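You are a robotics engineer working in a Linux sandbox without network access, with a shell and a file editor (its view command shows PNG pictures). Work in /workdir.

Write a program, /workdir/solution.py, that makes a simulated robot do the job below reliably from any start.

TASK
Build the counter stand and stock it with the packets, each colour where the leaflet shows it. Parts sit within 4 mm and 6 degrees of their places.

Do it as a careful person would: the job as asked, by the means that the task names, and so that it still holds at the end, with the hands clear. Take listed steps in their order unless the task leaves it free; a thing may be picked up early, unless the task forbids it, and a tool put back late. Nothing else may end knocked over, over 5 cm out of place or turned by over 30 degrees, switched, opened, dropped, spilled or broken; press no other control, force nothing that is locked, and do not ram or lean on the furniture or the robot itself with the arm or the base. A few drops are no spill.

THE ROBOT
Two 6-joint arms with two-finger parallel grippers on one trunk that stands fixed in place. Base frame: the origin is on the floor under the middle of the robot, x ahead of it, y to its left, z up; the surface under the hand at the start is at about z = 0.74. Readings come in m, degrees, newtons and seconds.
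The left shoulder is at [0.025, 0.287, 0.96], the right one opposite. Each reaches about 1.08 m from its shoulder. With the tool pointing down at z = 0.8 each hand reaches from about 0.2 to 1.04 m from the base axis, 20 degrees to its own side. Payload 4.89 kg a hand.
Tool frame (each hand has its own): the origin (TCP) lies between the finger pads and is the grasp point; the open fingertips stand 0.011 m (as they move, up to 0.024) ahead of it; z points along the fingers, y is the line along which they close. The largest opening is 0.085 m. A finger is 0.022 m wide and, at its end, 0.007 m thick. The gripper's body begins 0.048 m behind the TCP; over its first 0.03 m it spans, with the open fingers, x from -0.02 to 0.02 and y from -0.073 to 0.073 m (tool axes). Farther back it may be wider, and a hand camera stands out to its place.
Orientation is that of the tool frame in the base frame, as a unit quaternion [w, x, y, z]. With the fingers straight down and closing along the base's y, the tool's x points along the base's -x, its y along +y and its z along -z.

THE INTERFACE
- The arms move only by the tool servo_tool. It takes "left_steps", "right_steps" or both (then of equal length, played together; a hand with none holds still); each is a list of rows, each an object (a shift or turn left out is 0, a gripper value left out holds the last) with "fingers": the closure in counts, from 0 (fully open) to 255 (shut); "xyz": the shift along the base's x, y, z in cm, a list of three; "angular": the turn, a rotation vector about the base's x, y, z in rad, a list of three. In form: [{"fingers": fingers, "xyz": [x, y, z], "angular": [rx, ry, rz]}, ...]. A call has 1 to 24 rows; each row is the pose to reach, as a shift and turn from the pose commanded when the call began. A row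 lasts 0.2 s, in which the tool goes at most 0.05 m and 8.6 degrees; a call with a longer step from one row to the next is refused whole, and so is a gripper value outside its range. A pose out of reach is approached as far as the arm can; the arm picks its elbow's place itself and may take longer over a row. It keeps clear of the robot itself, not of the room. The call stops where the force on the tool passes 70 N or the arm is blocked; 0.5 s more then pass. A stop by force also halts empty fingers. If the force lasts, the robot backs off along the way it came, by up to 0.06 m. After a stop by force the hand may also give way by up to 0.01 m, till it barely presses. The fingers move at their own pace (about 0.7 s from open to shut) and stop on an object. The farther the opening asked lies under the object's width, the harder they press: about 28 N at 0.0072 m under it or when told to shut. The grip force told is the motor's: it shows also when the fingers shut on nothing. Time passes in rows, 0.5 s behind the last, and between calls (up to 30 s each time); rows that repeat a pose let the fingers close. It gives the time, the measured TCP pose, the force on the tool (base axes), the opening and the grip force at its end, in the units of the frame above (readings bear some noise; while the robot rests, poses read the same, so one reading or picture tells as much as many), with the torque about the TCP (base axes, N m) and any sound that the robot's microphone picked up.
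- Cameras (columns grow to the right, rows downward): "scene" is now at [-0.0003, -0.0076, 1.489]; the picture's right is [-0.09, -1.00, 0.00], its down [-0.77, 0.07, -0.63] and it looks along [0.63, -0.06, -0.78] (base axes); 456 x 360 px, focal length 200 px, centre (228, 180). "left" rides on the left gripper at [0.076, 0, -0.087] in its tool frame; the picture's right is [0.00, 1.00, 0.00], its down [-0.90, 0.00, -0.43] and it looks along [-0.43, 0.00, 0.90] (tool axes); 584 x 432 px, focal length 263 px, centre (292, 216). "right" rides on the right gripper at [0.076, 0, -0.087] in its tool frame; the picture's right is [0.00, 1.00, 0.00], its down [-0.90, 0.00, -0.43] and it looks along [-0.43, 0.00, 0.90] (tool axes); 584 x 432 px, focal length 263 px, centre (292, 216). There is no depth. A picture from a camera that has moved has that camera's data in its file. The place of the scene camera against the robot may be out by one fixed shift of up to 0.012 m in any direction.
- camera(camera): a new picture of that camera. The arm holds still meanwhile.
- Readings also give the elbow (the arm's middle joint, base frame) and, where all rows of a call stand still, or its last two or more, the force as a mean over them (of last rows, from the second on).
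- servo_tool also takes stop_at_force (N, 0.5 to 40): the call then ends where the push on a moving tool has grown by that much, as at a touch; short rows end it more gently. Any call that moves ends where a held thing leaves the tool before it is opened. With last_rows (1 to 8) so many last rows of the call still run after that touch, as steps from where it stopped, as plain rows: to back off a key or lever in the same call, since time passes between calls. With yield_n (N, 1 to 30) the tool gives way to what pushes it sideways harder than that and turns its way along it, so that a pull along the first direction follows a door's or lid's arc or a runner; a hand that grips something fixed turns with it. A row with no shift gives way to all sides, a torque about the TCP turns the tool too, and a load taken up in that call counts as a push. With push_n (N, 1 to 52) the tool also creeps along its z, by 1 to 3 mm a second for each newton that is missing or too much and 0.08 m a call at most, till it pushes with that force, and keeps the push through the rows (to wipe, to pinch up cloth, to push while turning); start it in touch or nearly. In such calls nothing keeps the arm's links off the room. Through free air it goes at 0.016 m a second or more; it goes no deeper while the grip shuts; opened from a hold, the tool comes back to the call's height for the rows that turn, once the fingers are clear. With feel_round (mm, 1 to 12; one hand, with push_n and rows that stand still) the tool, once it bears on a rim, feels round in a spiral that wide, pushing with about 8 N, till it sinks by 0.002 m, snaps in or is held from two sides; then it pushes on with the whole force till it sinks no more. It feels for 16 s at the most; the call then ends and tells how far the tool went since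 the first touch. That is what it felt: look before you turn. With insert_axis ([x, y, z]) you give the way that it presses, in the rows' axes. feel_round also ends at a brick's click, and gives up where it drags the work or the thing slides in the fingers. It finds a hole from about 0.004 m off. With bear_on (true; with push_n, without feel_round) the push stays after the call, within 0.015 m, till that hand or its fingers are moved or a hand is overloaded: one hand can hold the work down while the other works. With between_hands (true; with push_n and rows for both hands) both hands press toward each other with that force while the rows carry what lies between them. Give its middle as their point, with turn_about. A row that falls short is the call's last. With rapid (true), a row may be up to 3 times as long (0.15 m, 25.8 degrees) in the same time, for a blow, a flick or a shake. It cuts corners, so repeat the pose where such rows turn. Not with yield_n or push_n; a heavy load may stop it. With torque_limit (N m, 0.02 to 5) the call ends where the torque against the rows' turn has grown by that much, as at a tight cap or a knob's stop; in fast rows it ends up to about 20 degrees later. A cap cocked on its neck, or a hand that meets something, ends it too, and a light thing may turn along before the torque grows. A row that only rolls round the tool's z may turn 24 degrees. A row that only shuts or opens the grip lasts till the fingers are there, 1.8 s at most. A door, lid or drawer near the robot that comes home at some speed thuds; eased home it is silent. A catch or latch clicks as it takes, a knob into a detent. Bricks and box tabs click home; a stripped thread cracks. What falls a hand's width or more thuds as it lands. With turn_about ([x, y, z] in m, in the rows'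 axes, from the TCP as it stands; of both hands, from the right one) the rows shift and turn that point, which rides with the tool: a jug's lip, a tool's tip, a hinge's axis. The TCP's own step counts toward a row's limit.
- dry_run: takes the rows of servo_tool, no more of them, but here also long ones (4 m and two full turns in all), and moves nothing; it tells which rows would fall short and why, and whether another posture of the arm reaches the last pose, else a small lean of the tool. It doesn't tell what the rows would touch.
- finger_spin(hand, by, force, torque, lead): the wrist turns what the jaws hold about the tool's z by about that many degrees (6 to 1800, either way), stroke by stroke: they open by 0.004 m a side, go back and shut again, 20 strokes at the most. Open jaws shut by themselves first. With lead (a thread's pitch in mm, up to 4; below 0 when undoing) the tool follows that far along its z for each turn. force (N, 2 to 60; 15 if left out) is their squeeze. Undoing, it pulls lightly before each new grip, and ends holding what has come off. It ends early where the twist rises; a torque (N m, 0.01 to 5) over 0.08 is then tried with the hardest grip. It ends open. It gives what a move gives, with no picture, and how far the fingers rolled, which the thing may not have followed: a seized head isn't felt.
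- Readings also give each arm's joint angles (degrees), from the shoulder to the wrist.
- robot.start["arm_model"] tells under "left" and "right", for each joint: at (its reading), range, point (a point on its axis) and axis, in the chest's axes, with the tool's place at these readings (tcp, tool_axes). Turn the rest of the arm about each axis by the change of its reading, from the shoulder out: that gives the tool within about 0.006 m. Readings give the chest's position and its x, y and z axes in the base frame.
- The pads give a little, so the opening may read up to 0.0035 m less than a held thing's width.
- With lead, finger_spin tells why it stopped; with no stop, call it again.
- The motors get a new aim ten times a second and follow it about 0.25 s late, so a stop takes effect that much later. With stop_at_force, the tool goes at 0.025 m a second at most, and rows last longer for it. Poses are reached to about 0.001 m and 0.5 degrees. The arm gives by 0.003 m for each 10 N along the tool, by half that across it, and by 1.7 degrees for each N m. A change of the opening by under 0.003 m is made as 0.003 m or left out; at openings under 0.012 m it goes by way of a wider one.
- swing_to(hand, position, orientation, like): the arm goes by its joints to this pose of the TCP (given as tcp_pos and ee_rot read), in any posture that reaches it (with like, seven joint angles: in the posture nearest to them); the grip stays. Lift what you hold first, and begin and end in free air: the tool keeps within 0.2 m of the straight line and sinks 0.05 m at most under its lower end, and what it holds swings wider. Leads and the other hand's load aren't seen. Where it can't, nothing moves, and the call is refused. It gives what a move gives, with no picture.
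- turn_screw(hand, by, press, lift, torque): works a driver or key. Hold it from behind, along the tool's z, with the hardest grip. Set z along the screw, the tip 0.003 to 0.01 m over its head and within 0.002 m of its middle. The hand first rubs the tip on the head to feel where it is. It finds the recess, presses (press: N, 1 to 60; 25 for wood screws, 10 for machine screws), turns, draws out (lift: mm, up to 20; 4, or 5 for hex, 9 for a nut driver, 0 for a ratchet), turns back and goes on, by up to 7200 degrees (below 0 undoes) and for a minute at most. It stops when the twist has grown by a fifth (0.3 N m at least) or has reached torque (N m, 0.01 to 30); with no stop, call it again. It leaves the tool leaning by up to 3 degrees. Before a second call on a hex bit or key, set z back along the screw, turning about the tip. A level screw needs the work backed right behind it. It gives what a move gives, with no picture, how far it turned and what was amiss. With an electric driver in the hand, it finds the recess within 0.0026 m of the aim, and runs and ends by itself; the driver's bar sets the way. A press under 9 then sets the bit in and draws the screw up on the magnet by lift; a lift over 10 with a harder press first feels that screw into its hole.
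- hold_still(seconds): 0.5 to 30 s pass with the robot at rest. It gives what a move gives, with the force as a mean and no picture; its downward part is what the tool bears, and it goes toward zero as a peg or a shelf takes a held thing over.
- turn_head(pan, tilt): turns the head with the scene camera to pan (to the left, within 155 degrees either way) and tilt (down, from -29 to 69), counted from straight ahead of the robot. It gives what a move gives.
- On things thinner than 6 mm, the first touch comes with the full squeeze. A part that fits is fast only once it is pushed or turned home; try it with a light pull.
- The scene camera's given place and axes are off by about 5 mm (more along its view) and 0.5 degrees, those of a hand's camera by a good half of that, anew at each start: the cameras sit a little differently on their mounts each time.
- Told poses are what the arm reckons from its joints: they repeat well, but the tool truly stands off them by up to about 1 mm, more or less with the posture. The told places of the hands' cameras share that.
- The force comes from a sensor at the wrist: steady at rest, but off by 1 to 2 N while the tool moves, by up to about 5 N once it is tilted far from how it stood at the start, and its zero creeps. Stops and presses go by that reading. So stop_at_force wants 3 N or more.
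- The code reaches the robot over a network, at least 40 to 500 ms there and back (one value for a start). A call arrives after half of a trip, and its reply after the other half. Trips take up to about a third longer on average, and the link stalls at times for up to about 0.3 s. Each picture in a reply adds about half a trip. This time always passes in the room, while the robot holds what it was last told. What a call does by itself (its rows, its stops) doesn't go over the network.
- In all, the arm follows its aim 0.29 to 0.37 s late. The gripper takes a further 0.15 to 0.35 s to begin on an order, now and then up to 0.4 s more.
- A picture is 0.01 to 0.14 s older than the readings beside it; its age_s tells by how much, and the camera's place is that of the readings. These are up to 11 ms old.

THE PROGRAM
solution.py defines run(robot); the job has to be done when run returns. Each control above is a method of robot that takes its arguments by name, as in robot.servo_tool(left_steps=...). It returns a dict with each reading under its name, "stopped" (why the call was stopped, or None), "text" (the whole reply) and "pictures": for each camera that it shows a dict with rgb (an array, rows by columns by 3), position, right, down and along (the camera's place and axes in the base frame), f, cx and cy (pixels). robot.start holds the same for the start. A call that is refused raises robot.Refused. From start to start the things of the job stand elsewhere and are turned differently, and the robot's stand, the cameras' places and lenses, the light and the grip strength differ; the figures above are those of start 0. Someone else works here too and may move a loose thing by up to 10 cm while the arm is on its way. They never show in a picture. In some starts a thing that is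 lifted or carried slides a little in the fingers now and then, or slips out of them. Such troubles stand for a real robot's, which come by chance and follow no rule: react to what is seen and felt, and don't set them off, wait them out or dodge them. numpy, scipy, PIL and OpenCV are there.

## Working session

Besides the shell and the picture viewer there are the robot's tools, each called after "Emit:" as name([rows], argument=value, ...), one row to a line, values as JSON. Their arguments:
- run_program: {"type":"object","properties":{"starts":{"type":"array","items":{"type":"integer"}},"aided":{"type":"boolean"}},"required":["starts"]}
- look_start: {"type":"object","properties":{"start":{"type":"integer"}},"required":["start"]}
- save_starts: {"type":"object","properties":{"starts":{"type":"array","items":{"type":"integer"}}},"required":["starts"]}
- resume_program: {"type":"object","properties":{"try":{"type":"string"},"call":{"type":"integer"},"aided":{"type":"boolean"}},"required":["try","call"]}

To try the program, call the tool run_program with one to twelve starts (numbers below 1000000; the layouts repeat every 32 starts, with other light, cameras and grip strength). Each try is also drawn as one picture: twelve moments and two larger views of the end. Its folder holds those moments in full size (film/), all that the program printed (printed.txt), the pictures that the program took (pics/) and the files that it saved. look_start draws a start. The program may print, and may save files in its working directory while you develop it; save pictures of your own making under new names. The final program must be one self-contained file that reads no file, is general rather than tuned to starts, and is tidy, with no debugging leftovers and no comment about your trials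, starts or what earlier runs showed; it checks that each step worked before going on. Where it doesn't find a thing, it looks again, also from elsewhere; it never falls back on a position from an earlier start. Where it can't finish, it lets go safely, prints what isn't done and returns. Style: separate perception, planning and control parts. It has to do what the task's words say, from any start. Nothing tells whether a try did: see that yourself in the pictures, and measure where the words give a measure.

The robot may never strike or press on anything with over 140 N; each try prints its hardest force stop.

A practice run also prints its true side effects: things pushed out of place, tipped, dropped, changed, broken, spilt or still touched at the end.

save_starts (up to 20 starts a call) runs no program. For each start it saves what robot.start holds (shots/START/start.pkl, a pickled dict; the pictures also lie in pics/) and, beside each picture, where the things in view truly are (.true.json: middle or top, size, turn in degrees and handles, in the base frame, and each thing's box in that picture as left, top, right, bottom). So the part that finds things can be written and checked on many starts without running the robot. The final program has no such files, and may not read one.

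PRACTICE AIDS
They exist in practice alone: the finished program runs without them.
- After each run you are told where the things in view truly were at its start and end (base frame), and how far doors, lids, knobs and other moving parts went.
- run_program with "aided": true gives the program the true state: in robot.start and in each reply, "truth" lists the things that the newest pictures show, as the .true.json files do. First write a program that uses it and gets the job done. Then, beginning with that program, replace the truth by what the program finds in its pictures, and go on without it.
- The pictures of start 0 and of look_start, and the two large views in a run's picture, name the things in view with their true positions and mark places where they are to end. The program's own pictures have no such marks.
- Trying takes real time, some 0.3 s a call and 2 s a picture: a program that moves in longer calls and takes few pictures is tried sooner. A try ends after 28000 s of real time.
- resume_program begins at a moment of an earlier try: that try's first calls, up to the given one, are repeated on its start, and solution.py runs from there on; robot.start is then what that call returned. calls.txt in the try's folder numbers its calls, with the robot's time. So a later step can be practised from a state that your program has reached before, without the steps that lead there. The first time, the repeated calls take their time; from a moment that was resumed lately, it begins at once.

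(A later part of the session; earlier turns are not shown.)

View /workdir/runs/045_start5434/film.png

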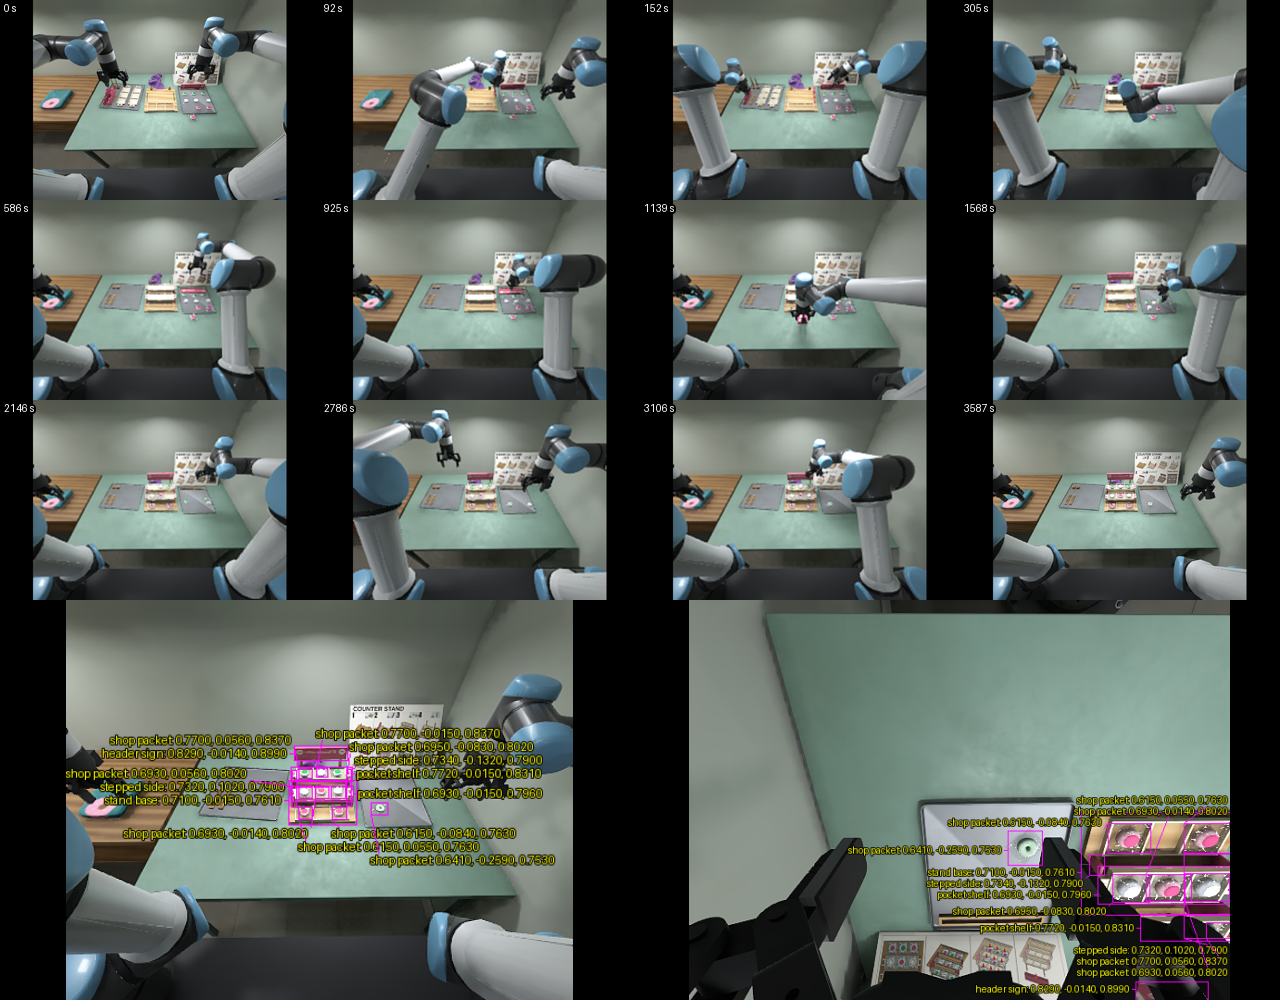

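```bash
cd /workdir/dev; cat p9_b_handle.py
```

```text
# =====================================================================================
# The job, second part: building the stand.
# =====================================================================================

TRIES_IN_A_ROW, MOST_TRIES = 3, 9
TWO_HANDED = sigmas(1.2, 1.2, 1.2, 0.2, 0.2, 0.2)
FEELING = sorted((0.9 * MM * np.array(spot) for spot in product(range(-2, 3), repeat=2) if np.hypot(*spot) < 2.5),
                 key=np.linalg.norm)


def broad_side(skin):
    """The heading, within a half turn, of a look at the broad side of these points."""
    x, y = np.linalg.svd(skin[:, :2] - skin[:, :2].mean(0), full_matrices=False)[2][1]
    return wrap(np.degrees(np.arctan2(y, x)), 180)


class Builder:
    """Takes a part, lines it up by sight, seats it and checks it; after a setback it tries again."""

    margins = (0.002, 0.0)

    def __init__(self, crew, survey):
        self.crew, self.scene, self.survey = crew, crew.scene, survey
        self.places, self.tries, self.failed, self.dragged = (), Counter(), [], []
        self.hand, self.body, self.move = crew.hands[0], None, None
        self.origin = self.grip = self.bound_for = self.seat = None

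    @property
    def vacant(self):
        return [place for place in self.places if place not in self.scene.mounted]

    def work_through(self, places):
        """Fills the places and ends with empty hands; tells whether all of them are filled."""
        self.places = places
        while self.vacant and self.tries[place := self.next_place()] < MOST_TRIES:
            try:
                self.fill(place)
            except Setback as setback:
                print(f"{place.name}: {setback}")
                self.tries[place] += 1
                self.recover(start_over=self.tries[place] % TRIES_IN_A_ROW == 0)
        self.unload()
        return not self.vacant

    def next_place(self):
        return self.vacant[0]

    def fill(self, place):
        if self.scene.base.lost:
            self.locate(self.scene.base)
        if not self.grip_serves(place):
            self.unload()
            self.clear_away(place)
            self.fetch(place)
        if self.hand.load is not None:
            self.line_up(lambda: self.scene.base.pose @ self.scene.target(place, self.seat), place.depth)
            self.set_in(self.scene.base.pose @ self.scene.target(place, self.seat), place.depth)
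            self.leave(place)

    def recover(self, start_over):
        """Gets the hands clear. After a fall, or to start over, it also sees how the stand has fared."""
        if self.move is not None and not self.move.body.lost:
            self.failed.append(self.move)
        try:
            self.crew.park(self.crew.other(self.hand))
            self.crew.withdraw(self.hand)
            fallen = self.body in self.scene.loose and self.body.lost
            if start_over:
                self.unload()
            if fallen:
                self.survey.seek(self.body)
            if fallen or start_over:
                self.review()
        except Setback as setback:
            print(f"While recovering: {setback}")

    def review(self):
        """Checks the stand, and counts what has left its place as loose again."""
        self.survey.check_stand()
        for place in list(self.scene.mounted)[::-1]:
            if self.scene.astray(place):
                body = self.scene.unmount(place)
                body.lost = body.matched < 0.6

    # Choosing and planning -------------------------------------------------------------

    def grip_serves(self, place):
        """Whether the hand holds a thing for the place in a grip that suits one of its seats; chooses that seat."""
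        if self.hand.load is None or self.bound_for is not place:
            return False
        seats = sorted(self.seats(place), key=lambda seat: gap(seat, self.seat)[1])
        self.seat = next((seat for seat in seats if self.can_set(self.scene.base.pose @ seat)), None)
        return self.seat is not None

    def in_the_way(self, body, place):
        """Whether the part lies on the stand, or might lie anywhere."""
        return body.lost or self.scene.on_stand(body)

    def clear_away(self, place):
        """Takes what has fallen in the way, and belongs elsewhere, off the stand."""
        for body in list(self.scene.loose):
            home = next((other for other in self.vacant if other.shape is body.shape), None)
            for _ in range(3):
                if home is not None and body.shape is not place.shape and self.in_the_way(body, place):
                    self.locate(body)
                    if self.adopt(body) or not self.in_the_way(body, place):
                        break
                    self.relay(body, home)

    def fetch(self, place):
        """Takes a loose thing in a grip that can bring it to the place, unless another place comes first after all."""
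        self.move, body = None, self.choose(place)
        for _ in range(5):
            self.locate(body)
            if self.adopt(body) or place is not self.next_place():
                return
            with suppress(Misjudged):
                if move := self.plan(body, place):
                    self.take(move)
                    self.bound_for, self.seat = place, inverse(self.scene.base.pose) @ move.seat
                    return
                self.relay(body, place)
        raise Setback(f"no grip brings the {body.shape.name} to its place")

    def choose(self, place):
        """A thing that is in the way, or that has been in hand, or else one that can go straight to the place."""
        bodies = [body for body in self.scene.loose if body.shape is place.shape]
        known = [body for body in bodies if not body.lost]
        first = [body for body in bodies if self.in_the_way(body, place)]
        first += [body for body in known if body is self.body and self.tries[place] < TRIES_IN_A_ROW]
        known.sort(key=lambda body: sum(move.body is body for move in self.failed))
        return next(chain(first, (body for body in known if self.plan(body, place) is not None), known, bodies))

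    def locate(self, body):
        """Measures how the body lies, and looks for it if it isn't there. A post may have rolled under a shelf."""
        while (body.lost or not self.survey.examine(body)) and not self.survey.seek(body):
            if body.shape is not POST or not self.uncover():
                raise Setback(f"the {body.shape.name} was not found")

    def uncover(self):
        """Takes the top shelf off again, if there is an empty one; tells whether there was."""
        shelves = [place for place in SHELVES if place in self.scene.mounted]
        if not shelves or any(place.shape in PACKETS for place in self.scene.mounted):
            return False
        self.relay(self.scene.unmount(shelves[-1]), shelves[-1])
        return True

    def adopt(self, body):
        """Counts the body as mounted if it sits in a vacant place; tells whether it does."""
        pose = inverse(self.scene.base.pose) @ body.pose
        for place in self.vacant:
            if place.shape is body.shape and place.holds(pose):
                self.scene.mount(place, body, pose)
                return True
        return False

    def seats(self, place):
        return place.seats()

    def ways(self, body, grasps, seats):
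        spaces = self.crew.spaces_among(self.scene.bodies(body) + self.scene.cloths)
        for margin in self.margins:
            yield from moves(spaces, body, grasps, seats, margin, self.failed)

    def plan(self, body, place):
        seats = [self.scene.base.pose @ seat for seat in self.seats(place)]
        return next(self.ways(body, GRASPS[body.shape], seats), None)

    def stopover(self, body, grasps, seats, leads_on):
        """A move to one of these poses; if there is one, to a pose of the body for which leads_on() holds."""
        start, tried = body.pose, {}
        for move in list(islice(self.ways(body, grasps, seats), 3000)):
            if id(move.seat) not in tried:
                tried[id(move.seat)], body.pose = move, move.seat
                onward = leads_on()
                body.pose = start
                if onward:
                    return move
        return next(iter(tried.values()), None)

    def relay(self, body, place):
        """Sets the body down on free table top or, if the fingers can't get round it, draws it along.

        Failing both, it uncovers the body, or at last lets the fingers come down on a cloth.
        """
        rests = self.scene.resting_places(body)
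        if move := self.stopover(body, GRASPS[body.shape], rests, lambda: self.plan(body, place)):
            self.take(move)
            self.set_down(move.seat)
        elif move := self.stopover(body, touches(body), self.slides(body, place),
                                   lambda: any(self.ways(body, GRASPS[body.shape], rests))):
            self.drag(move)
        elif not (self.scene.on_stand(body) and self.uncover()):
            if not self.scene.cloths:
                raise Setback(f"the fingers can't get at the {body.shape.name}")
            self.scene.cloths = []
        self.move, self.failed = None, []

    def slides(self, body, place):
        stands = body.shape in HOLDERS and lean_of(body.pose) < 10
        spaces = [Space(bodies) for bodies in (self.scene.bodies(body), self.scene.cloths) if bodies]
        return [] if stands else slides(body, spaces, self.dragged)

    # Taking things ---------------------------------------------------------------------

    @staticmethod
    def lose(body):
        body.lost = True
        raise Setback(f"the {body.shape.name} is not where it was")

    def approach(self, move):
        """Brings the fingers over the body; tells the tool's pose at it, and how far above that the tool is."""
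        body, grasp = move.body, move.grasp
        self.move, self.body, self.hand, self.bound_for = move, body, self.crew.hand_of(move.arm), None
        rise = headroom(apply(body.pose, body.shape.skin), body.pose @ grasp.tool, grasp.opening)
        self.crew.travel(self.hand, backed_off(body.pose @ grasp.tool, rise), grasp.opening)
        self.confirm(body, self.crew.look(self.hand))
        tool = body.pose @ grasp.tool
        if gap(tool, self.hand.aim)[1] > 8:
            self.crew.travel(self.hand, backed_off(tool, rise))
        self.hand.go(backed_off(tool, rise))
        return tool, rise

    def confirm(self, body, view):
        """Makes sure, from right above it, that the body is still there."""
        fit({body: play_at_rest(body)}, [view], self.scene.bodies())
        if body.seen > 20 and body.matched < 0.35:
            self.lose(body)

    def take(self, move):
        tool, rise = self.approach(move)
        hand, body, grasp = self.hand, move.body, move.grasp
        if hand.feel_through(tool, [*np.linspace(rise, 0, int(rise / 0.005) + 2)[1:], 0], 5, way_out(tool)):
            if hand.pose[2, 3] - tool[2, 3] > 0.002:
                hand.go(backed_off(tool, rise), pace=0.012)
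                raise Setback(f"the fingers met something at the {body.shape.name}")
            hand.go(backed_off(hand.pose, tip_of(grasp.width) - tip_of(grasp.opening) + 0.0005))
        try:
            least_width = self.squeeze(body, grasp)
        except Setback:
            hand.set_opening(grasp.opening)
            hand.go(backed_off(tool, rise), pace=0.012)
            raise
        self.origin = body.pose
        hand.take_up(body, least_width)
        self.grip = body.pose
        if hand.feel_through(hand.aim, [*np.arange(0.005, 0.041, 0.005), 0.04], 20):
            self.let_go()
            body.pose = self.origin
            raise Setback(f"the {body.shape.name} sticks where it stands")

    def squeeze(self, body, grasp):
        """Closes the fingers on the body; tells the least opening that they can have with it between them."""
        return self.close_on(body, 0, grasp.width - 0.003, grasp.width + 0.004)

    def close_on(self, body, opening, least_width, most_width):
        self.hand.set_opening(opening)
        if not least_width < self.hand.opening < most_width:
            raise Setback(f"the fingers missed the {body.shape.name}")
        return least_width

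    def drag(self, move):
        tool, rise = self.approach(move)
        way = (move.seat - move.body.pose)[:3, 3]
        self.dragged.append((move.body.centre, way))
        if self.draw(tool, way, rise):
            move.body.pose = move.seat

    def draw(self, tool, way, rise):
        """Draws what lies under the shut fingertips along, pressing lightly; tells whether they met anything."""
        hand = self.hand
        hand.go(moved(tool, z=0.004), pace=0.008)
        touched = hand.feel_through(tool, np.r_[np.arange(3.5, -3, -0.5), np.arange(-3, -12, -0.8)] * MM, 3)
        if touched:
            pace = max(0.0012, np.linalg.norm(way) / 14)
            hand.play([hand.aim] * 4 + hand.way([moved(hand.aim, *way)] * 2, pace), push_n=4)
        with suppress(OutOfReach):
            hand.go(moved(hand.aim, z=rise), pace=0.012)
        return touched

    # Placing things --------------------------------------------------------------------

    def tool_for(self, pose):
        """The tool's pose when what it holds has this pose."""
        return pose @ inverse(self.hand.load.pose)

    def can_set(self, pose):
        """Whether the hand, as it now grips, has the reach and the room to set what it holds in this pose."""
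        hand, tool = self.hand, self.tool_for(pose)
        space = Space(self.scene.bodies(hand.load), self.crew.tools)
        reached = hand.arm.reaches([tool, moved(tool, z=0.04)], 0.003)
        return reached and space.clearance(hand.arm.spheres(tool, hand.opening)) > -0.005

    def goal_for(self, pose):
        if not self.can_set(pose):
            raise Setback(f"the {self.hand.load.shape.name} has slid too far in the fingers")
        return self.tool_for(pose)

    def halting_height(self, goal, hover):
        """How far over the goal the held part would still be clear if it had slid in the fingers on its way."""
        hand, space = self.hand, Space(self.scene.bodies(self.hand.load), self.crew.tools)
        skin = apply(goal @ hand.load.pose, hand.load.shape.skin)
        heights = [z for z in np.arange(hover, 0.13, 0.01) if hand.arm.reaches(moved(goal, z=z), 0.008)] or [hover]
        return next((z for z in heights if space.room_for(skin + z * UP) > 0.04), heights[-1])

    def line_up(self, target, depth):
        """Brings the held thing right over the pose that target() tells, with the other hand watching.

        How far a post has swung between the pads shows only to the other hand.
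        """
        hand, other, base = self.hand, self.crew.other(self.hand), self.scene.base
        body, hover = hand.load, depth + 0.009
        body.pose = self.grip
        if body.shape is not POST:
            self.measure([hand])
        self.crew.withdraw(hand)
        goal = self.goal_for(target())
        height = self.halting_height(goal, hover)
        self.crew.travel(hand, moved(goal, z=max(height, hover + 0.011)))
        hand.go(moved(goal, z=height), pace=0.01)
        watching = self.crew.face(other, *self.watch(apply(moved(target(), z=hover), body.shape.skin)),
                                  coming=[goal, moved(goal, z=0.09)])
        for _ in range(6):
            self.measure([hand, other] if watching else [hand])
            if base.seen > 200 and base.matched < 0.4:
                self.lose(base)
            goal = self.goal_for(target())
            distance, angle = gap(hand.pose @ body.pose, moved(goal, z=hover) @ body.pose)
            hand.go(*(moved(goal, z=z) for z in sorted({height, hover}, reverse=True)), pace=0.008)
            height = hover
            if distance < 0.002 and angle < 1:
                return

    def watch(self, skin):
        """What the other hand is to see, and from where: facing the held part's broad side."""
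        closing = np.degrees(np.arctan2(self.hand.pose[1, 1], self.hand.pose[0, 1]))
        heading = closing if self.hand.load.shape is POST else broad_side(skin)
        return skin[skin[:, 2] <= np.median(skin[:, 2])][::3], 0.27, heading, 55, 180

    def measure(self, hands):
        """Fits the held thing, and the stand, to what these hands see. The pads keep it to their plane."""
        body, planned, views = self.hand.load, self.move.grasp.tool, [self.crew.look(hand) for hand in hands]
        body.pose = twist(untwist(body.pose @ planned) * (1, 0, 1, 0, 1, 0)) @ inverse(planned)
        options = dict(reaches=(9, 7, 5, 3, 2, 2), sway=TWO_HANDED, anchor=views[0])
        fit_widely(body, play_in_grip(body), views, self.scene.bodies(), **options)
        fit({body: play_in_grip(body)} | self.scene.stand(), views, self.scene.bodies(), **options)
        if len(views) > 1 and body.matched > 0.75:
            self.grip = body.pose

    def lower(self, pose, depth):
        """Lowers the held thing toward this pose, feeling about for the way in if it lands on a rim."""
        hand, goal = self.hand, self.tool_for(pose)
        for dx, dy in FEELING:
            spot = moved(goal, dx, dy)
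            if dx or dy:
                hand.play([moved(hand.aim, z=0.003), moved(spot, z=hand.aim[2, 3] - goal[2, 3] + 0.003)])
            heights = [*np.arange(hand.aim[2, 3] - goal[2, 3], depth + 0.003, -0.0025),
                       *(depth + np.arange(2, -4, -1) * MM), *np.arange(depth - 0.005, -0.003, -0.002)]
            hand.feel_through(spot, heights, 4)
            if hand.pose[2, 3] - goal[2, 3] < depth - 0.003:
                return spot
        raise Setback("it missed its seat")

    def set_in(self, pose, depth):
        """Lowers the part into its seat and presses it home."""
        hand, goal = self.hand, self.lower(pose, depth)
        hand.feel_through(goal, np.arange(hand.pose[2, 3] - goal[2, 3], -0.01, -0.0015), 18)
        if hand.pose[2, 3] - goal[2, 3] > depth / 2:
            raise Setback("it did not go home")
        hand.play([hand.pose] * 2)

    def let_go(self):
        """Opens the fingers and lifts them clear."""
        hand, body, opening = self.hand, self.hand.give_up(), self.move.grasp.opening
        rise = headroom(apply(body.pose, body.shape.skin), hand.aim, opening)
        hand.set_opening(opening)
        hand.go(backed_off(hand.aim, rise), pace=0.02)

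    def leave(self, place):
        """Lets go, and makes sure that the thing sits in its place."""
        body, pose = self.hand.load, self.scene.target(place, self.seat)
        self.let_go()
        self.scene.mount(place, body, moved(pose, z=place.pose[2, 3] - pose[2, 3]))
        views = [self.crew.look(hand) for hand in (self.hand, self.crew.other(self.hand))]
        fit(self.scene.stand() | {body: play_in_seat(body)}, views, self.scene.bodies(),
            sway=TWO_HANDED, anchor=views[0])
        if not self.scene.sits(place):
            self.survey.check_stand()
        if not self.scene.sits(place):
            self.scene.unmount(place).lost = body.matched < 0.6
            raise Setback("it does not sit right")

    def set_down(self, rest):
        """Lays the held thing down in this pose."""
        body = self.hand.load
        self.line_up(lambda: rest, 0.022)
        self.lower(rest, 0.008)
        self.let_go()
        body.pose = rest

    def unload(self):
        """Lays what the hand holds back where it came from, or else lowers it as it is onto free table top."""
        hand, body = self.hand, self.hand.load
        if body is not None:
            with suppress(Setback):
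                self.set_down(self.origin)
        if hand.load is not None:
            with suppress(Setback):
                self.crew.withdraw(hand)
                for tool, spot in product((hand.aim, DOWN), self.scene.free_spots(body)):
                    middle = apply(tool @ body.pose, body.shape.middle)
                    if self.crew.try_travel(hand, moved(tool, *np.r_[spot, TABLE + 0.13] - middle)):
                        break
                hand.feel_through(hand.aim, -np.arange(0.003, 0.4, 0.003), 4)
            if hand.load is not None:
                self.let_go()
            body.lost = True


# =====================================================================================
# The job, third part: stocking the stand.
# =====================================================================================

class Stocker(Builder):
    """Takes a packet lightly by two edges of its film, and lets it into its pocket from the walls' height."""

    margins = (0.0015,)

    def __init__(self, crew, survey):
        super().__init__(crew, survey)
        self.misjudged = Counter()

    def next_place(self):
        """Puts a pocket that gives trouble off until the others are filled."""
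        return min(self.vacant, key=lambda place: self.tries[place] // TRIES_IN_A_ROW)

    def in_the_way(self, body, place):
        """Whether the packet lies over the pocket."""
        return not body.lost and np.abs(self.way_home(body, place)).max() < 0.04

    def way_home(self, body, place):
        return (self.scene.base.pose @ place.pose - body.lying)[:3, 3]

    def seats(self, place):
        return [moved(seat, z=place.depth - 0.001) for seat in place.seats()]

    def slides(self, body, place):
        """A packet that hangs on the wall of its pocket is drawn into it."""
        if self.in_the_way(body, place):
            return [moved(body.pose, *self.way_home(body, place)[:2])]
        return super().slides(body, place)

    def confirm(self, body, view):
        start = body.pose
        fit({body: sigmas(3, 3, 0.1)}, [view])
        if body.seen > 20 and body.matched < 0.4 or gap(start, body.pose)[0] > 0.007:
            self.lose(body)
        body.pose = body.pose @ turn("z", film_yaw(body, self.survey.close_ups + [view]))

    def squeeze(self, body, grasp):
        """The film is 2 mm longer one way than the other, which the opening tells and the pictures don't."""
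        least_width = self.close_on(body, 0.052, 0.054, 0.063)
        if (self.hand.opening > 0.0595) != (grasp.width > 0.0595) and self.misjudged[body] < 3:
            self.misjudged[body] += 1
            body.pose = body.pose @ turn("z", 90)
            raise Misjudged(f"the {body.shape.name} lies crosswise")
        return least_width

    def tool_for(self, pose):
        """Allows for a slide across the fingers only: their tips have to stay above the pocket's walls."""
        held = inverse(self.move.grasp.tool)
        slide = (inverse(held) @ self.hand.load.pose)[:3, 3] * (1, 1, 0)
        return pose @ inverse(held @ shift(*slide))

    def halting_height(self, goal, hover):
        return hover

    def line_up(self, target, depth):
        super().line_up(target, 0.01)

    def watch(self, skin):
        return skin[::8], 0.3, 55 * self.hand.side, 45, 360

    def set_in(self, pose, depth):
        hand, goal = self.hand, self.tool_for(pose)
        hand.feel_through(goal, [*np.arange(hand.pose[2, 3] - goal[2, 3], 0, -0.0025)[1:], 0, 0], 3.5)
        if hand.pose[2, 3] - goal[2, 3] > 0.005:
            raise Setback("it met something above its pocket")

    def let_go(self):
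        """Eases the fingers apart by degrees, so that the packet drops straight."""
        for slack in (-0.002, 0.0015):
            self.hand.set_opening(self.move.grasp.width + slack)
        super().let_go()

    def off_middle(self, tolerance):
        """The pockets whose packets lie farther than that from their middles."""
        return [place for place in self.places if place in self.scene.mounted
                and np.linalg.norm(self.way_home(self.scene.mounted[place], place)[:2]) > tolerance]

    def even_out(self):
        """Checks the stand, and draws the packets that have dropped off their pockets' middles to those."""
        self.review()
        for tolerance in (0.002, 0.0025, 0.003):
            places = self.off_middle(tolerance)
            for place in places:
                try:
                    self.centre(place)
                except Setback as setback:
                    print(f"{place.name}: {setback}")
                    self.recover(start_over=False)
            if places:
                self.review()

    def centre(self, place):
        body = self.scene.mounted[place]
        way = self.way_home(body, place) * (1, 1, 0)
        options = islice(self.ways(body, touches(body), [moved(body.lying, *way)]), 12)
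        move = min(options, key=lambda move: move.arm is not self.hand.arm, default=None)
        if move is None:
            raise Setback("the fingertips can't get at it")
        self.hand, tool = self.crew.hand_of(move.arm), body.lying @ move.grasp.tool
        self.crew.travel(self.hand, moved(tool, z=0.025), 0)
        if self.draw(tool, way, 0.025):
            body.pose = inverse(self.scene.base.pose) @ move.seat


# =====================================================================================
# The job as a whole.
# =====================================================================================

def run(robot):
    scene = Scene()
    crew = Crew(robot, scene)
    survey = Survey(crew)
    builder, stocker = Builder(crew, survey), Stocker(crew, survey)
    stock = None
    try:
        survey.carry_out()
        for _ in range(3):
            if not builder.work_through(ASSEMBLY):
                break
            stock = stock or survey.read_leaflet()
            stocker.work_through(stock)
            stocker.even_out()
            if len(scene.mounted) == len(ASSEMBLY) + len(stock):
                break
        for hand in crew.hands:
            crew.park(hand)
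    except Setback as setback:
        print(f"Stopped: {setback}.")
    undone = [place.name for place in (*ASSEMBLY, *(stock or ())) if place not in scene.mounted]
    undone += [f"centring the {place.name}" for place in stocker.off_middle(0.004)] if stock else ["packets"]
    print("Not done: " + ", ".join(undone) if undone else "The stand is built and stocked.")
```

```bash
cd /workdir/dev; cat p9_a_survey.py p4_packets.py; sed -n 160,297p p2_shapes.py
```

```text
# =====================================================================================
# The job, first part: getting to know the table, and looking for things again.
# =====================================================================================

LOOKOUTS = [(1, 0.37, 1.02), (-1, 0.48, 0.52), (-1, 0.35, 0.33), (-1, 0.2, 0.34), (1, 0.48, 0.82)]
MORE_LOOKOUTS = [(1, 0.22, 0.9), (1, 0.25, 0.66), (1, 0.5, 1.08), (-1, 0.5, 0.3), (-1, 0.3, 0.6)]


class Survey:
    """Finds the table and the things on it, learns how the hands' cameras sit, and reads the leaflet."""

    def __init__(self, crew):
        self.crew, self.scene = crew, crew.scene
        self.views, self.close_ups, self.spare = [], [], []

    def carry_out(self):
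        self.scene.corner = self.table_corner()
        try:
            self.take_stock(LOOKOUTS, MORE_LOOKOUTS)
        except Setback as setback:
            print(f"Looking again: {setback}")
            self.take_stock(LOOKOUTS + MORE_LOOKOUTS, ())

    def take_stock(self, lookouts, spare):
        """Finds all things afresh, from these lookouts and, if need be, from the spare ones."""
        scene, room = self.scene, [Body(ROOM, shift(*self.scene.corner, TABLE)), Body(TRUNK, shift())]
        scene.base, scene.loose, scene.fixtures = None, [], room + [Body(UNKNOWN, room[0].pose)]
        for hand in self.crew.hands:
            hand.camera.error = np.eye(4)
        self.views, self.spare = self.look_out(lookouts), list(spare)
        scene.base, = self.find(BASE, 1, TABLE)
        self.calibrate()
        for shape, count in ((SHELF, 2), (SIDE, 2), (HEADER, 1), (POST, 2)):
            scene.loose += sorted(self.find(shape, count, TRAY_FLOOR), key=lambda body: body.pose[1, 3])
        for _ in range(2):
            self.furnish(room)
            fit({body: sigmas(2, 2, 0.3, 0.05, 0.05, 1.5) for body in scene.loose}, self.views, scene.bodies())
        self.furnish(room)
        scene.cloths = find_cloths(self.views, scene.area)
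        for shape in PACKETS:
            found = self.find(shape, 3, TRAY_FLOOR)
            scene.loose += found + [Body(shape, scene.packet_tray.pose, lost=True) for _ in range(3 - len(found))]

    def furnish(self, room):
        """Stands the parts upright, and sets their holders, their trays and the leaflet around them.

        The round posts are taken to be turned as the sides are, which share their tray.
        """
        scene = self.scene
        side, header = (next(body for body in scene.loose if body.shape is shape) for shape in (SIDE, HEADER))
        for body in scene.loose:
            x, y = (side if body.shape is POST else body).pose[:2, 0]
            yaw = 45 + wrap(np.degrees(np.arctan2(y, x)) - 45, body.shape.period or 360)
            body.pose = upright(*body.centre[:2], TRAY_FLOOR, yaw)
        side, header = (moved(body.pose, z=TABLE - TRAY_FLOOR) for body in (side, header))
        scene.packet_tray = Body(PACKET_TRAY, header @ shift(-0.13))
        scene.leaflet = Body(LEAFLET, shift(*header[:3, 3]) @ shift(0.035, -0.04) @ turn("y", 26))
        scene.fixtures = room + [scene.packet_tray, scene.leaflet, Body(PARTS_TRAY, side @ shift(0.058, -0.082))]
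        scene.fixtures += [Body(HOLDERS[body.shape], body.pose) for body in scene.loose if body.shape in HOLDERS]

    def table_corner(self):
        robot, camera = self.crew.robot, Camera("scene")
        corner = find_table(View(camera, robot.start["pictures"]["scene"]))
        for tilt in (55, 45):
            if corner is None:
                robot.turn_head(pan=0, tilt=tilt)
                corner = find_table(View(camera, robot.camera(camera="scene")["pictures"]["scene"]))
        if corner is None:
            raise Setback("the table was not found")
        return corner

    def look_out(self, lookouts):
        """Pictures from high above the table, each by the hand of a side at a place from the table's corner."""
        views, corner = [], self.scene.corner
        for side, x, y in lookouts:
            hand = self.crew.hands[side < 0]
            if hand.load is None:
                self.crew.travel(hand, shift(min(corner[0] + x, 0.72), corner[1] + y, 1.07) @ DOWN, OPEN)
                views.append(self.crew.look(hand))
        return views

    def find(self, shape, count, floor):
        """That many bodies that stand on the floor, with more pictures if need be. Packets may be left for later."""
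        scene = self.scene
        while True:
            if shape in PACKETS:
                covers = [body for body in scene.things() if body.shape not in PACKETS] + [scene.leaflet]
                found = find_packets(shape, self.views, [floor], scene.area, covers=covers)[:count]
            else:
                guesses = upright_guesses(shape, self.views, floor, scene.area, 4 + 3 * count)
                found = find_parts(shape, guesses, sigmas(5, 5, 2, 1, 1, 4), self.views, count, scene.things())
            if len(found) == count or shape in PACKETS and not self.spare:
                return found
            if not self.spare:
                raise Setback(f"a {shape.name} was not found")
            self.views += self.look_out([self.spare.pop(0)])

    def calibrate(self):
        """Fits the cameras' errors to pictures of the base, which stands level on the table."""
        base = self.scene.base
        fit_widely(base, sigmas(5, 5, 1, 0.3, 0.3, 2), self.views, (), sway=ROUGH)
        base.pose = upright(*base.pose[:2, 3], TABLE, yaw_of(base.pose))
        for hand in self.crew.hands:
            wishes = [(hand.side * heading, slant) for heading, slant in ((45, 10), (-35, 45), (-110, 20))]
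            self.views += self.crew.inspect(base.centre[None], 0.32, wishes, hand)
        fit({base: sigmas(5, 5, 0.7, 0.1, 0.1, 1)}, self.views, reaches=(8, 6, 5, 4, 3, 3, 2),
            cameras=[hand.camera for hand in self.crew.hands])
        if base.matched < 0.7:
            raise Setback("the pictures of the base don't agree")

    def read_leaflet(self):
        """The places of the packets."""
        leaflet = self.scene.leaflet
        panel = apply(leaflet.pose @ LEAFLET_FACE, lattice(np.array([0.12, 0.03, 0.004]), [0.19, 0.1, 0.004], 0.04))
        for distance, *wish in ((0.28, -15, 40), (0.24, -35, 45), (0.34, 0, 50), (0.28, -30, 25)):
            for view in self.crew.inspect(panel, distance, [wish]):
                rows = read_panel(view, leaflet)
                if rows is not None:
                    return pockets(rows)
        raise Setback("the leaflet could not be read")

    def examine(self, body):
        """Measures from close by how the body lies; tells whether it is there, and else counts it as lost."""
        body.lost = False
        body.lost = not (self.examine_packet(body) if body.shape in PACKETS else self.examine_part(body))
        return not body.lost

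    def examine_part(self, body):
        skin, others = apply(body.pose, body.shape.skin), self.scene.bodies(body)
        heading, apart = (broad_side(skin), 20) if body.shape.tint is CRIMSON else (0, 40)
        fallen = lean_of(body.pose) > 10
        wishes = [(heading + apart, 38), (heading - apart, 38)] + [(heading, 0)] * fallen
        views = self.close_ups = self.crew.inspect(skin[::len(skin) // 20], 0.26, wishes)
        fit_widely(body, sigmas(4, 4, 3, 1.5, 1.5, 1.5), views, others)
        if body.matched < 0.5:
            return False
        if fallen:
            body.pose = right_way_round(body, sigmas(4, 4, 4, 1, 1, 1), views, others).pose
        if fallen and body.shape is POST:
            body.pose = by_its_ends(body, views, self.scene.things(body) + self.scene.holders)
            fit({body: sigmas(3, 3, 1, 2, 2)}, views, others)
            body.pose = body.pose @ turn("z", np.degrees(np.arctan2(-body.pose[2, 0], body.pose[2, 1])))
        self.scene.settle(body)
        fit({body: play_at_rest(body)}, views, others)
        return True

    def examine_packet(self, body):
        views = self.close_ups = self.crew.inspect(body.centre[None], 0.18, [(0, 35), (0, 0)])
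        floors = body.centre[2] - FILM_HEIGHT + np.arange(-0.006, 0.007, 0.003)
        found = views and find_packets(body.shape, views, floors, around(body.centre, 0.02), self.scene.things(body))
        if not found:
            return False
        body.pose = found[0].pose @ turn("z", yaw_of(body.pose))
        fit_packet(body, views)
        body.pose = body.pose @ turn("z", film_yaw(body, views))
        self.scene.settle(body)
        return body.matched + found[0].matched > 1.1

    def seek(self, body):
        """Finds a lost body again, around its last place or else all over the table; tells whether it did."""
        last, spot = body.pose, np.r_[np.clip(body.centre[:2], *self.scene.area), TABLE + 0.04]
        views = self.crew.inspect(spot[None], 0.34, [(70, 35), (0, 35), (-70, 35), (0, 0)])
        area = np.clip(around(spot, 0.27), *self.scene.area)
        for lookouts in ((), LOOKOUTS + MORE_LOOKOUTS):
            views += self.look_out(lookouts)
            for likely in self.identify(body.shape, views, self.scene.area if lookouts else area) if views else ():
                body.pose = likely.pose
                self.scene.settle(body)
                if self.examine(body):
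                    return True
            body.pose = last
        return False

    def identify(self, shape, views, area):
        """The likeliest bodies of the shape, other than the known ones, that the views show in the area."""
        scene, known = self.scene, self.scene.things()
        if shape in PACKETS:
            covers = [body for body in known if body.shape.tint is CRIMSON] + [scene.leaflet]
            found = find_packets(shape, views, TABLE + np.arange(0.002, 0.12, 0.006), area, known, covers)[:20]
            for body in found:
                likeness = body.matched
                fit({body: sigmas(3, 3, 4, 15, 15)}, views, scene.bodies(), sway=ROUGH / 3)
                body.matched = (body.matched + likeness) / 2
            return sorted((body for body in found if body.matched > 0.5), key=lambda body: -body.merit)[:3]
        if shape is BASE:
            top = next((scene.mounted[place] for place in SHELVES[::-1] if place in scene.mounted), scene.base)
            guesses = upright_guesses(top.shape, views, top.lying[2, 3], area, 8)
            poses = [pose @ turn("z", yaw) @ inverse(top.lying) @ scene.base.pose
                     for (_, pose), yaw in product(guesses, (0, 180))]
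            return [Body(shape, pose) for pose in poses if gap(pose, scene.base.pose)[1] < 40][:3]
        guesses = tumbled_guesses(shape, views, area, known + scene.holders * (shape is POST) + [scene.leaflet], 10)
        found = find_parts(shape, guesses, sigmas(5, 5, 5, 4, 4, 4), views, 3, known + scene.holders, scene.fixtures)
        if shape is not POST:
            for body in found:
                fit_tumbled(body, views, scene.bodies())
            found.sort(key=lambda body: -body.merit)
        return [body for body in found if all(overlap(body, other) < 0.4 for other in known)]

    def check_stand(self):
        """Looks the stand over from both sides, and fits all of it to what shows."""
        middle = apply(self.scene.base.pose, [[0.01, 0, 0.07]])
        views = [view for hand in self.crew.hands if hand.load is None
                 for view in self.crew.inspect(middle, 0.3, [(-50 * hand.side, 45), (0, 15)], hand)]
        loosened = {body: 3 * play for body, play in self.scene.stand().items()}
        fit(loosened, views, self.scene.bodies(), sway=ROUGH / 3)


# =====================================================================================
# Perception, third part: the packets and the leaflet.
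# =====================================================================================

STICKER_HEIGHT, FILM_HEIGHT = 0.017, 0.0085


def band_mean(image, inner, outer, quarter=None):
    """At each cell, the mean over a ring around it, or over a quarter of that; radii are in cells."""
    span = np.arange(-int(outer), int(outer) + 1)
    places = span[:, None] + 1j * span[None, :]
    kernel = (np.abs(places) >= inner) & (np.abs(places) <= outer)
    if quarter is not None:
        kernel &= np.abs(np.angle(places * 1j ** quarter)) <= np.pi / 4
    return cv2.filter2D(image.astype(np.float32), -1, (kernel / kernel.sum()).astype(np.float32))


def sticker_likeness(shape, views, masks, frame, cells):
    """For a level grid, how much the views show the shape's sticker there, from 0 to 1."""
    total, count = 0, 0
    for view, mask in zip(views, masks):
        flat, shown = view.flattened(view.image, frame, cells, CELL, mask)
        mix = flat @ shape.mix
        beside = np.sort([band_mean(mix, 7.5, 11, quarter) for quarter in range(4)], axis=0)[2:].mean(0)
        contrast = np.maximum(band_mean(mix, 0, 5.5) - beside, 0)
        contrast = contrast / np.hypot(contrast, 25)
        whole = band_mean(shown, 0, 8) > 0.97
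        total = total + whole * contrast * band_mean(shape.tint(flat), 0, 5.5) ** 2
        count = count + whole
    return total / np.maximum(count, 1)


def find_packets(shape, views, floors, area, known=(), covers=()):
    """The likely packets of the shape, other than the known ones, at one of these heights; the best first.

    Each is left with its sticker's likeness as the share that matched.
    """
    masks = [view.free_of(covers) for view in views]
    corner = area[0] - 0.025
    cells = np.ceil((area[1] + 0.025 - corner) / CELL).astype(int)
    likeness = np.array([sticker_likeness(shape, views, masks, shift(*corner, floor + STICKER_HEIGHT), cells)
                         for floor in floors])
    likeness *= np.pad(np.ones(cells - 20), 10)
    peaks = np.argwhere((likeness == maximum_filter(likeness, 25)) & (likeness > 0.25))
    found, known = [], [other for other in known if other.shape in PACKETS]
    for peak in sorted(peaks, key=lambda cell: -likeness[tuple(cell)]):
        body = Body(shape, shift(*(corner + CELL * peak[1:]), floors[peak[0]]), matched=likeness[tuple(peak)])
        if all(np.linalg.norm(body.centre - other.centre) > 0.028 for other in (*known, *found)):
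            found.append(body)
    return found


def fit_packet(body, views):
    """Fits a packet as lying level, unless a tilt as on a rim suits the views clearly better."""
    tilted = Body(body.shape, body.pose)
    for one, play in ((body, sigmas(2, 2, 2)), (tilted, sigmas(3, 3, 3, 15, 15))):
        fit_widely(one, play, views, (), reaches=(5, 4, 3, 2))
    least_lean = 5 if tilted.matched > 0.9 else 10
    if least_lean < lean_of(tilted.pose) < 35 and tilted.matched > max(body.matched + 0.05, 0.62):
        body.pose, body.matched = tilted.pose, tilted.matched


def blurred(image, sigma):
    return cv2.GaussianBlur(image, (0, 0), sigma)


def on_straight_edges(image):
    """Where the image changes much more one way than the other."""
    down, across = np.gradient(blurred(image, 0.5))
    a, b, c = (blurred(square, 6) for square in (down * down, down * across, across * across))
    return np.hypot(a - c, 2 * b) > 0.66 * (a + c)


def film_yaw(body, views):
    """How far the packet's clear film is turned against the body's pose, within a quarter turn.

    Creases and glints roughen the picture inside the film's square; outside, it is smooth but for rims.
    """
    step, half = 0.0005, 110
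    frame = body.lying @ shift(-half * step, -half * step, FILM_HEIGHT)
    span = (np.arange(2 * half + 1) - half) * step
    places = span[:, None] + 1j * span[None, :]
    yaws = np.arange(-45, 45)
    scores = np.zeros(len(yaws))
    for view in views:
        grey, shown = view.flattened(np.log(view.image.mean(2) + 20), frame, places.shape, step)
        detail = blurred(grey, 1.2) - blurred(grey, 2.4)
        shown &= (np.abs(places) > 0.024) & ~on_straight_edges(detail)
        if shown.mean() < 0.1:
            continue
        rough = np.abs(detail[shown])
        rough = np.minimum(rough / max(np.median(rough), 1e-6), 4)
        for index, yaw in enumerate(yaws):
            turned = places[shown] * np.exp(-1j * np.radians(yaw))
            out = np.maximum(np.abs(turned.real), np.abs(turned.imag)) - 0.030
            weights = np.tanh(-out / MM) * np.exp(-(out / 0.006) ** 2)
            scores[index] += weights @ (rough - 1.5) / np.abs(weights).sum()
    return float(yaws[scores.argmax()])


LEAFLET_FACE = turn("y", -90) @ turn("z", -90)
PANEL_PITCH = np.array([0.0232, 0.0266])


def read_panel(view, leaflet):
    """The packet shapes that the leaflet's view from above shows, in rows from the front, or None.

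    That view is the one place where a lattice of three by three spots holds three of each colour.
    """
    step = 0.001
    flat, shown = view.flattened(view.image, leaflet.pose @ LEAFLET_FACE @ shift(0, -0.02), (270, 200), step)
    redness = hues(flat)[0]
    spots = (band_mean(redness, 0, 3) - 0.5 * band_mean(redness, 7, 9)) * (band_mean(shown, 0, 9) > 0.97)
    best, rows = 0.15, None
    for scale in np.arange(0.88, 1.13, 0.03):
        offsets = np.round(np.array(list(product((-1, 0, 1), repeat=2)))[:, ::-1] * PANEL_PITCH * scale / step)
        nine = np.stack([np.roll(spots, -offset.astype(int), (0, 1))[32:-32, 32:-32] for offset in offsets], -1)
        ranked = np.sort(nine, axis=-1)
        margins = np.minimum(ranked[..., 3] - ranked[..., 2], ranked[..., 6] - ranked[..., 5])
        if margins.max() > best:
            best, values = margins.max(), nine.reshape(-1, 9)[margins.argmax()]
            rows = [[PACKETS[rank // 3] for rank in row] for row in values.argsort().argsort().reshape(3, 3)]
    return rows
        return share, share * (heights > self.bounds[1, 2] - MM / 2)


class Packet(Shape):
    """A ring biscuit in clear film, with a round sticker that is brighter than the rest in that mix."""

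    def __init__(self, colour, tint, mix):
        self.mix = np.array(mix)
        super().__init__(f"{colour} packet", tint, rings=[(0, 0, 17, 13, 1)], light=lambda _: self.mix, period=180,
                         film=[block(-30, 30, -29, 29, 6.5, 10.5), block(-15, 15, -15, 15, 0, 17)])


class PalePacket(Packet):
    """Its sticker may look lighter or darker than the biscuit, or the same; so the biscuit's outline counts too."""

    def edges(self, eye, up):
        rays = self.creases[:, 3]
        hubs = 0.0108 * rays + 0.0085 * UP
        sight = unit(eye - hubs)
        outward = unit(rays * sight[:, 2:] - UP * dot(rays, sight)[:, None]) * np.sign(eye[2])
        outline = hubs + 0.0082 * outward, np.cross(sight, outward), outward
        return [np.concatenate(column) for column in zip(super().edges(eye, up), outline)]

    def edge_strength(self, points, colours):
        return 0.5 * np.linalg.norm(colours[:, :-2] - colours[:, 2:], axis=2)


def pocket_row(x, bottom, floor, top):
    walls = block(x - 37, x + 37, -107, 107, bottom, top)
    return walls, [block(x - 33, x + 33, y - 33, y + 33, floor, top) for y in (-70, 0, 70)]


def base_shape():
    walls, pockets = pocket_row(-94, 12, 13, 24)
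    slots = [block(-27.55, 73.55, y - 3.55, y + 3.55, 0, 12.6) for y in (-117, 117)]
    return Shape("base", WOOD, [block(-135, 135, -133, 133, 0, 12.6), walls], pockets + slots,
                 rods=[(119.6, y, 12, 13, 41.5) for y in (-85, 85)],
                 rings=[(119.6, y, 41.5, r, s) for y in (-85, 85) for r, s in ((12, 1), (6.6, -1))],
                 light=lambda p: np.where((p[:, 2:] > 0.014) & (p[:, :1] < 0), CREAM_LIGHT, WOOD_LIGHT))


def shelf_shape():
    walls, pockets = pocket_row(0, 0, 5, 15)
    ears = [block(-20, 20, 107 * s, 127 * s, 0, 12) for s in (-1, 1)]
    slots = [block(-10.8, 10.8, 113.2 * s, 120.8 * s, 0, 12) for s in (-1, 1)]
    return Shape("shelf", CREAM, [walls] + ears, pockets + slots,
                 light=lambda _: CREAM_LIGHT, period=180)


BASE, SHELF = base_shape(), shelf_shape()
BASE_RIMS = Shape("rims", solids=[block(-135, 135, 116 * s, 134 * s, 0, 13) for s in (-1, 1)])
SIDE = Shape("side", CRIMSON, [block(-50, 50, -3, 3, 0, 11), block(-76, 2, -3, 3, 11, 46),
                               block(2, 76, -3, 3, 11, 81), block(-49, -29, -3, 3, 46, 60),
                               block(29, 49, -3, 3, 81, 95)])
POST = Dowel("post", WOOD, rods=[(0, 0, 6, 0, 115), (0, 0, 3.8, 115, 132)],
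             rings=[(0, 0, 0, 5.5, 1), (0, 0, 132, 3, 1)], period=0)
HEADER = Shape("header", CRIMSON, [block(-7, 7, -110, 110, 0, 60)], period=180)
PACKETS = (Packet("green", GREEN, (-1, 1, 0)), PalePacket("white", WHITE, (0.3, 0.4, 0.3)),
           Packet("pink", PINK, (0.7, -0.7, 0)))


def resting(shape, axis, *angles):
    """The shape's poses after these turns, resting on z = 0 with its middle over the origin."""
    poses = [turn(axis, angle) @ shift(*-shape.middle) for angle in angles]
    return [moved(pose, z=-apply(pose, shape.skin)[:, 2].min()) for pose in poses]


def look_alikes(shape):
    """The turns about its middle after which the shape is easily mistaken for itself."""
    turns = {BASE: [turn("z", angle) for angle in (90, 180, 270)]}
    turns |= dict.fromkeys((SHELF, POST, HEADER), [turn("x", 180)])
    return [shift(*shape.middle) @ turned @ shift(*-shape.middle) for turned in turns.get(shape, ())]


RESTS = {shape: resting(shape, "x", 0) for shape in (SHELF, *PACKETS)} | {
    SIDE: resting(SIDE, "x", 90, -90), POST: resting(POST, "x", 90),
    HEADER: resting(HEADER, "y", 0, 90, -90) + resting(HEADER, "x", 90, -90)}


def tray_shape(x, y):
    rims = [block(s * x, s * (x - 6), -y, y, 0, 14) for s in (-1, 1)]
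    rims += [block(-x, x, s * y, s * (y - 6), 0, 14) for s in (-1, 1)]
    return Shape("tray", solids=[block(-x, x, -y, y, 0, 3.5)] + rims)


TRAY_FLOOR = TABLE + 0.0037
PARTS_TRAY, PACKET_TRAY = tray_shape(154, 162), tray_shape(158, 134)
HOLDERS = {SIDE: Shape("rack", solids=[block(-57, 57, 4 * s, 10 * s, 0, 11) for s in (-1, 1)]),
           POST: Shape("holder", solids=[block(-13, 13, -13, 13, 0, 22)]),
           HEADER: Shape("holder", solids=[block(8 * s, 17 * s, -118, 118, 0, 10) for s in (-1, 1)])}
LEAFLET = Shape("leaflet", solids=[block(0, 120, -220, 220, 0, 305)])
UNKNOWN = Shape("things not yet seen", solids=[block(0, 800, 0, 1230, 0, 145), block(640, 800, 0, 600, 0, 280)])
ROOM = Shape("room", solids=[block(-30, 830, -30, 2200, -200, 0), block(790, 1000, -200, 2200, 0, 1200),
                             block(-400, 1000, -200, 10, 0, 1200)])
TRUNK = Shape("trunk", solids=[block(-300, 180, -600, 600, 0, 820), block(-20, 140, -500, 500, 820, 1030)])


@dataclass(frozen=True, eq=False)
class Place:
    """Where a part belongs on the base, how far it is slid down into its seat, and onto which parts."""
    name: str
    shape: Shape
    pose: np.ndarray
    depth: float
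    supports: tuple = ()

    def seats(self):
        """The part's poses on the base that all come to the same."""
        return [self.pose @ turn("z", angle) for angle in range(0, 360, self.shape.period or 30)]

    def seat_like(self, pose):
        return min(self.seats(), key=lambda seat: gap(seat, pose)[1])

    def holds(self, pose):
        """Whether a thing with this pose on the base is in the place."""
        offset = inverse(self.seat_like(pose)) @ pose
        if self.shape in PACKETS:
            return (np.abs(offset[:3, 3]) < (0.0055, 0.0055, 0.003)).all()
        straight = lean_of(offset) < 4 if self.shape is POST else gap(offset, np.eye(4))[1] < 3
        return straight and np.linalg.norm(offset[:3, 3]) < 0.0035


SIDES = tuple(Place(f"{name} side", SIDE, shift(0.023, y, 0.0016), 0.011)
              for name, y in (("right", -0.117), ("left", 0.117)))
SHELVES = tuple(Place(f"{name} shelf", SHELF, shift(x, 0, z), 0.014, SIDES)
                for name, x, z in (("lower", -0.016, 0.0476), ("upper", 0.062, 0.0826)))
POSTS = tuple(Place(f"{name} post", POST, shift(0.1196, y, 0.0126), 0.029)
              for name, y in (("right", -0.085), ("left", 0.085)))
SIGN = Place("header", HEADER, shift(0.1196, 0, 0.1276), 0.018, POSTS)
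ASSEMBLY = (*SIDES, *SHELVES, *POSTS, SIGN)


def pockets(rows):
    """The places of the packets, from the right, given their shapes in rows from the front and from the left."""
    levels = (("front", -0.094, 0.0126, 0.0114), ("middle", -0.016, 0.0526, 0.01), ("back", 0.062, 0.0876, 0.01))
    return [Place(f"{row[index].name} at the {level} {column}", row[index], shift(x, y, z), depth)
            for index, column, y in ((2, "right", -0.07), (1, "centre", 0), (0, "left", 0.07))
            for (level, x, z, depth), row in zip(levels, rows)]
```

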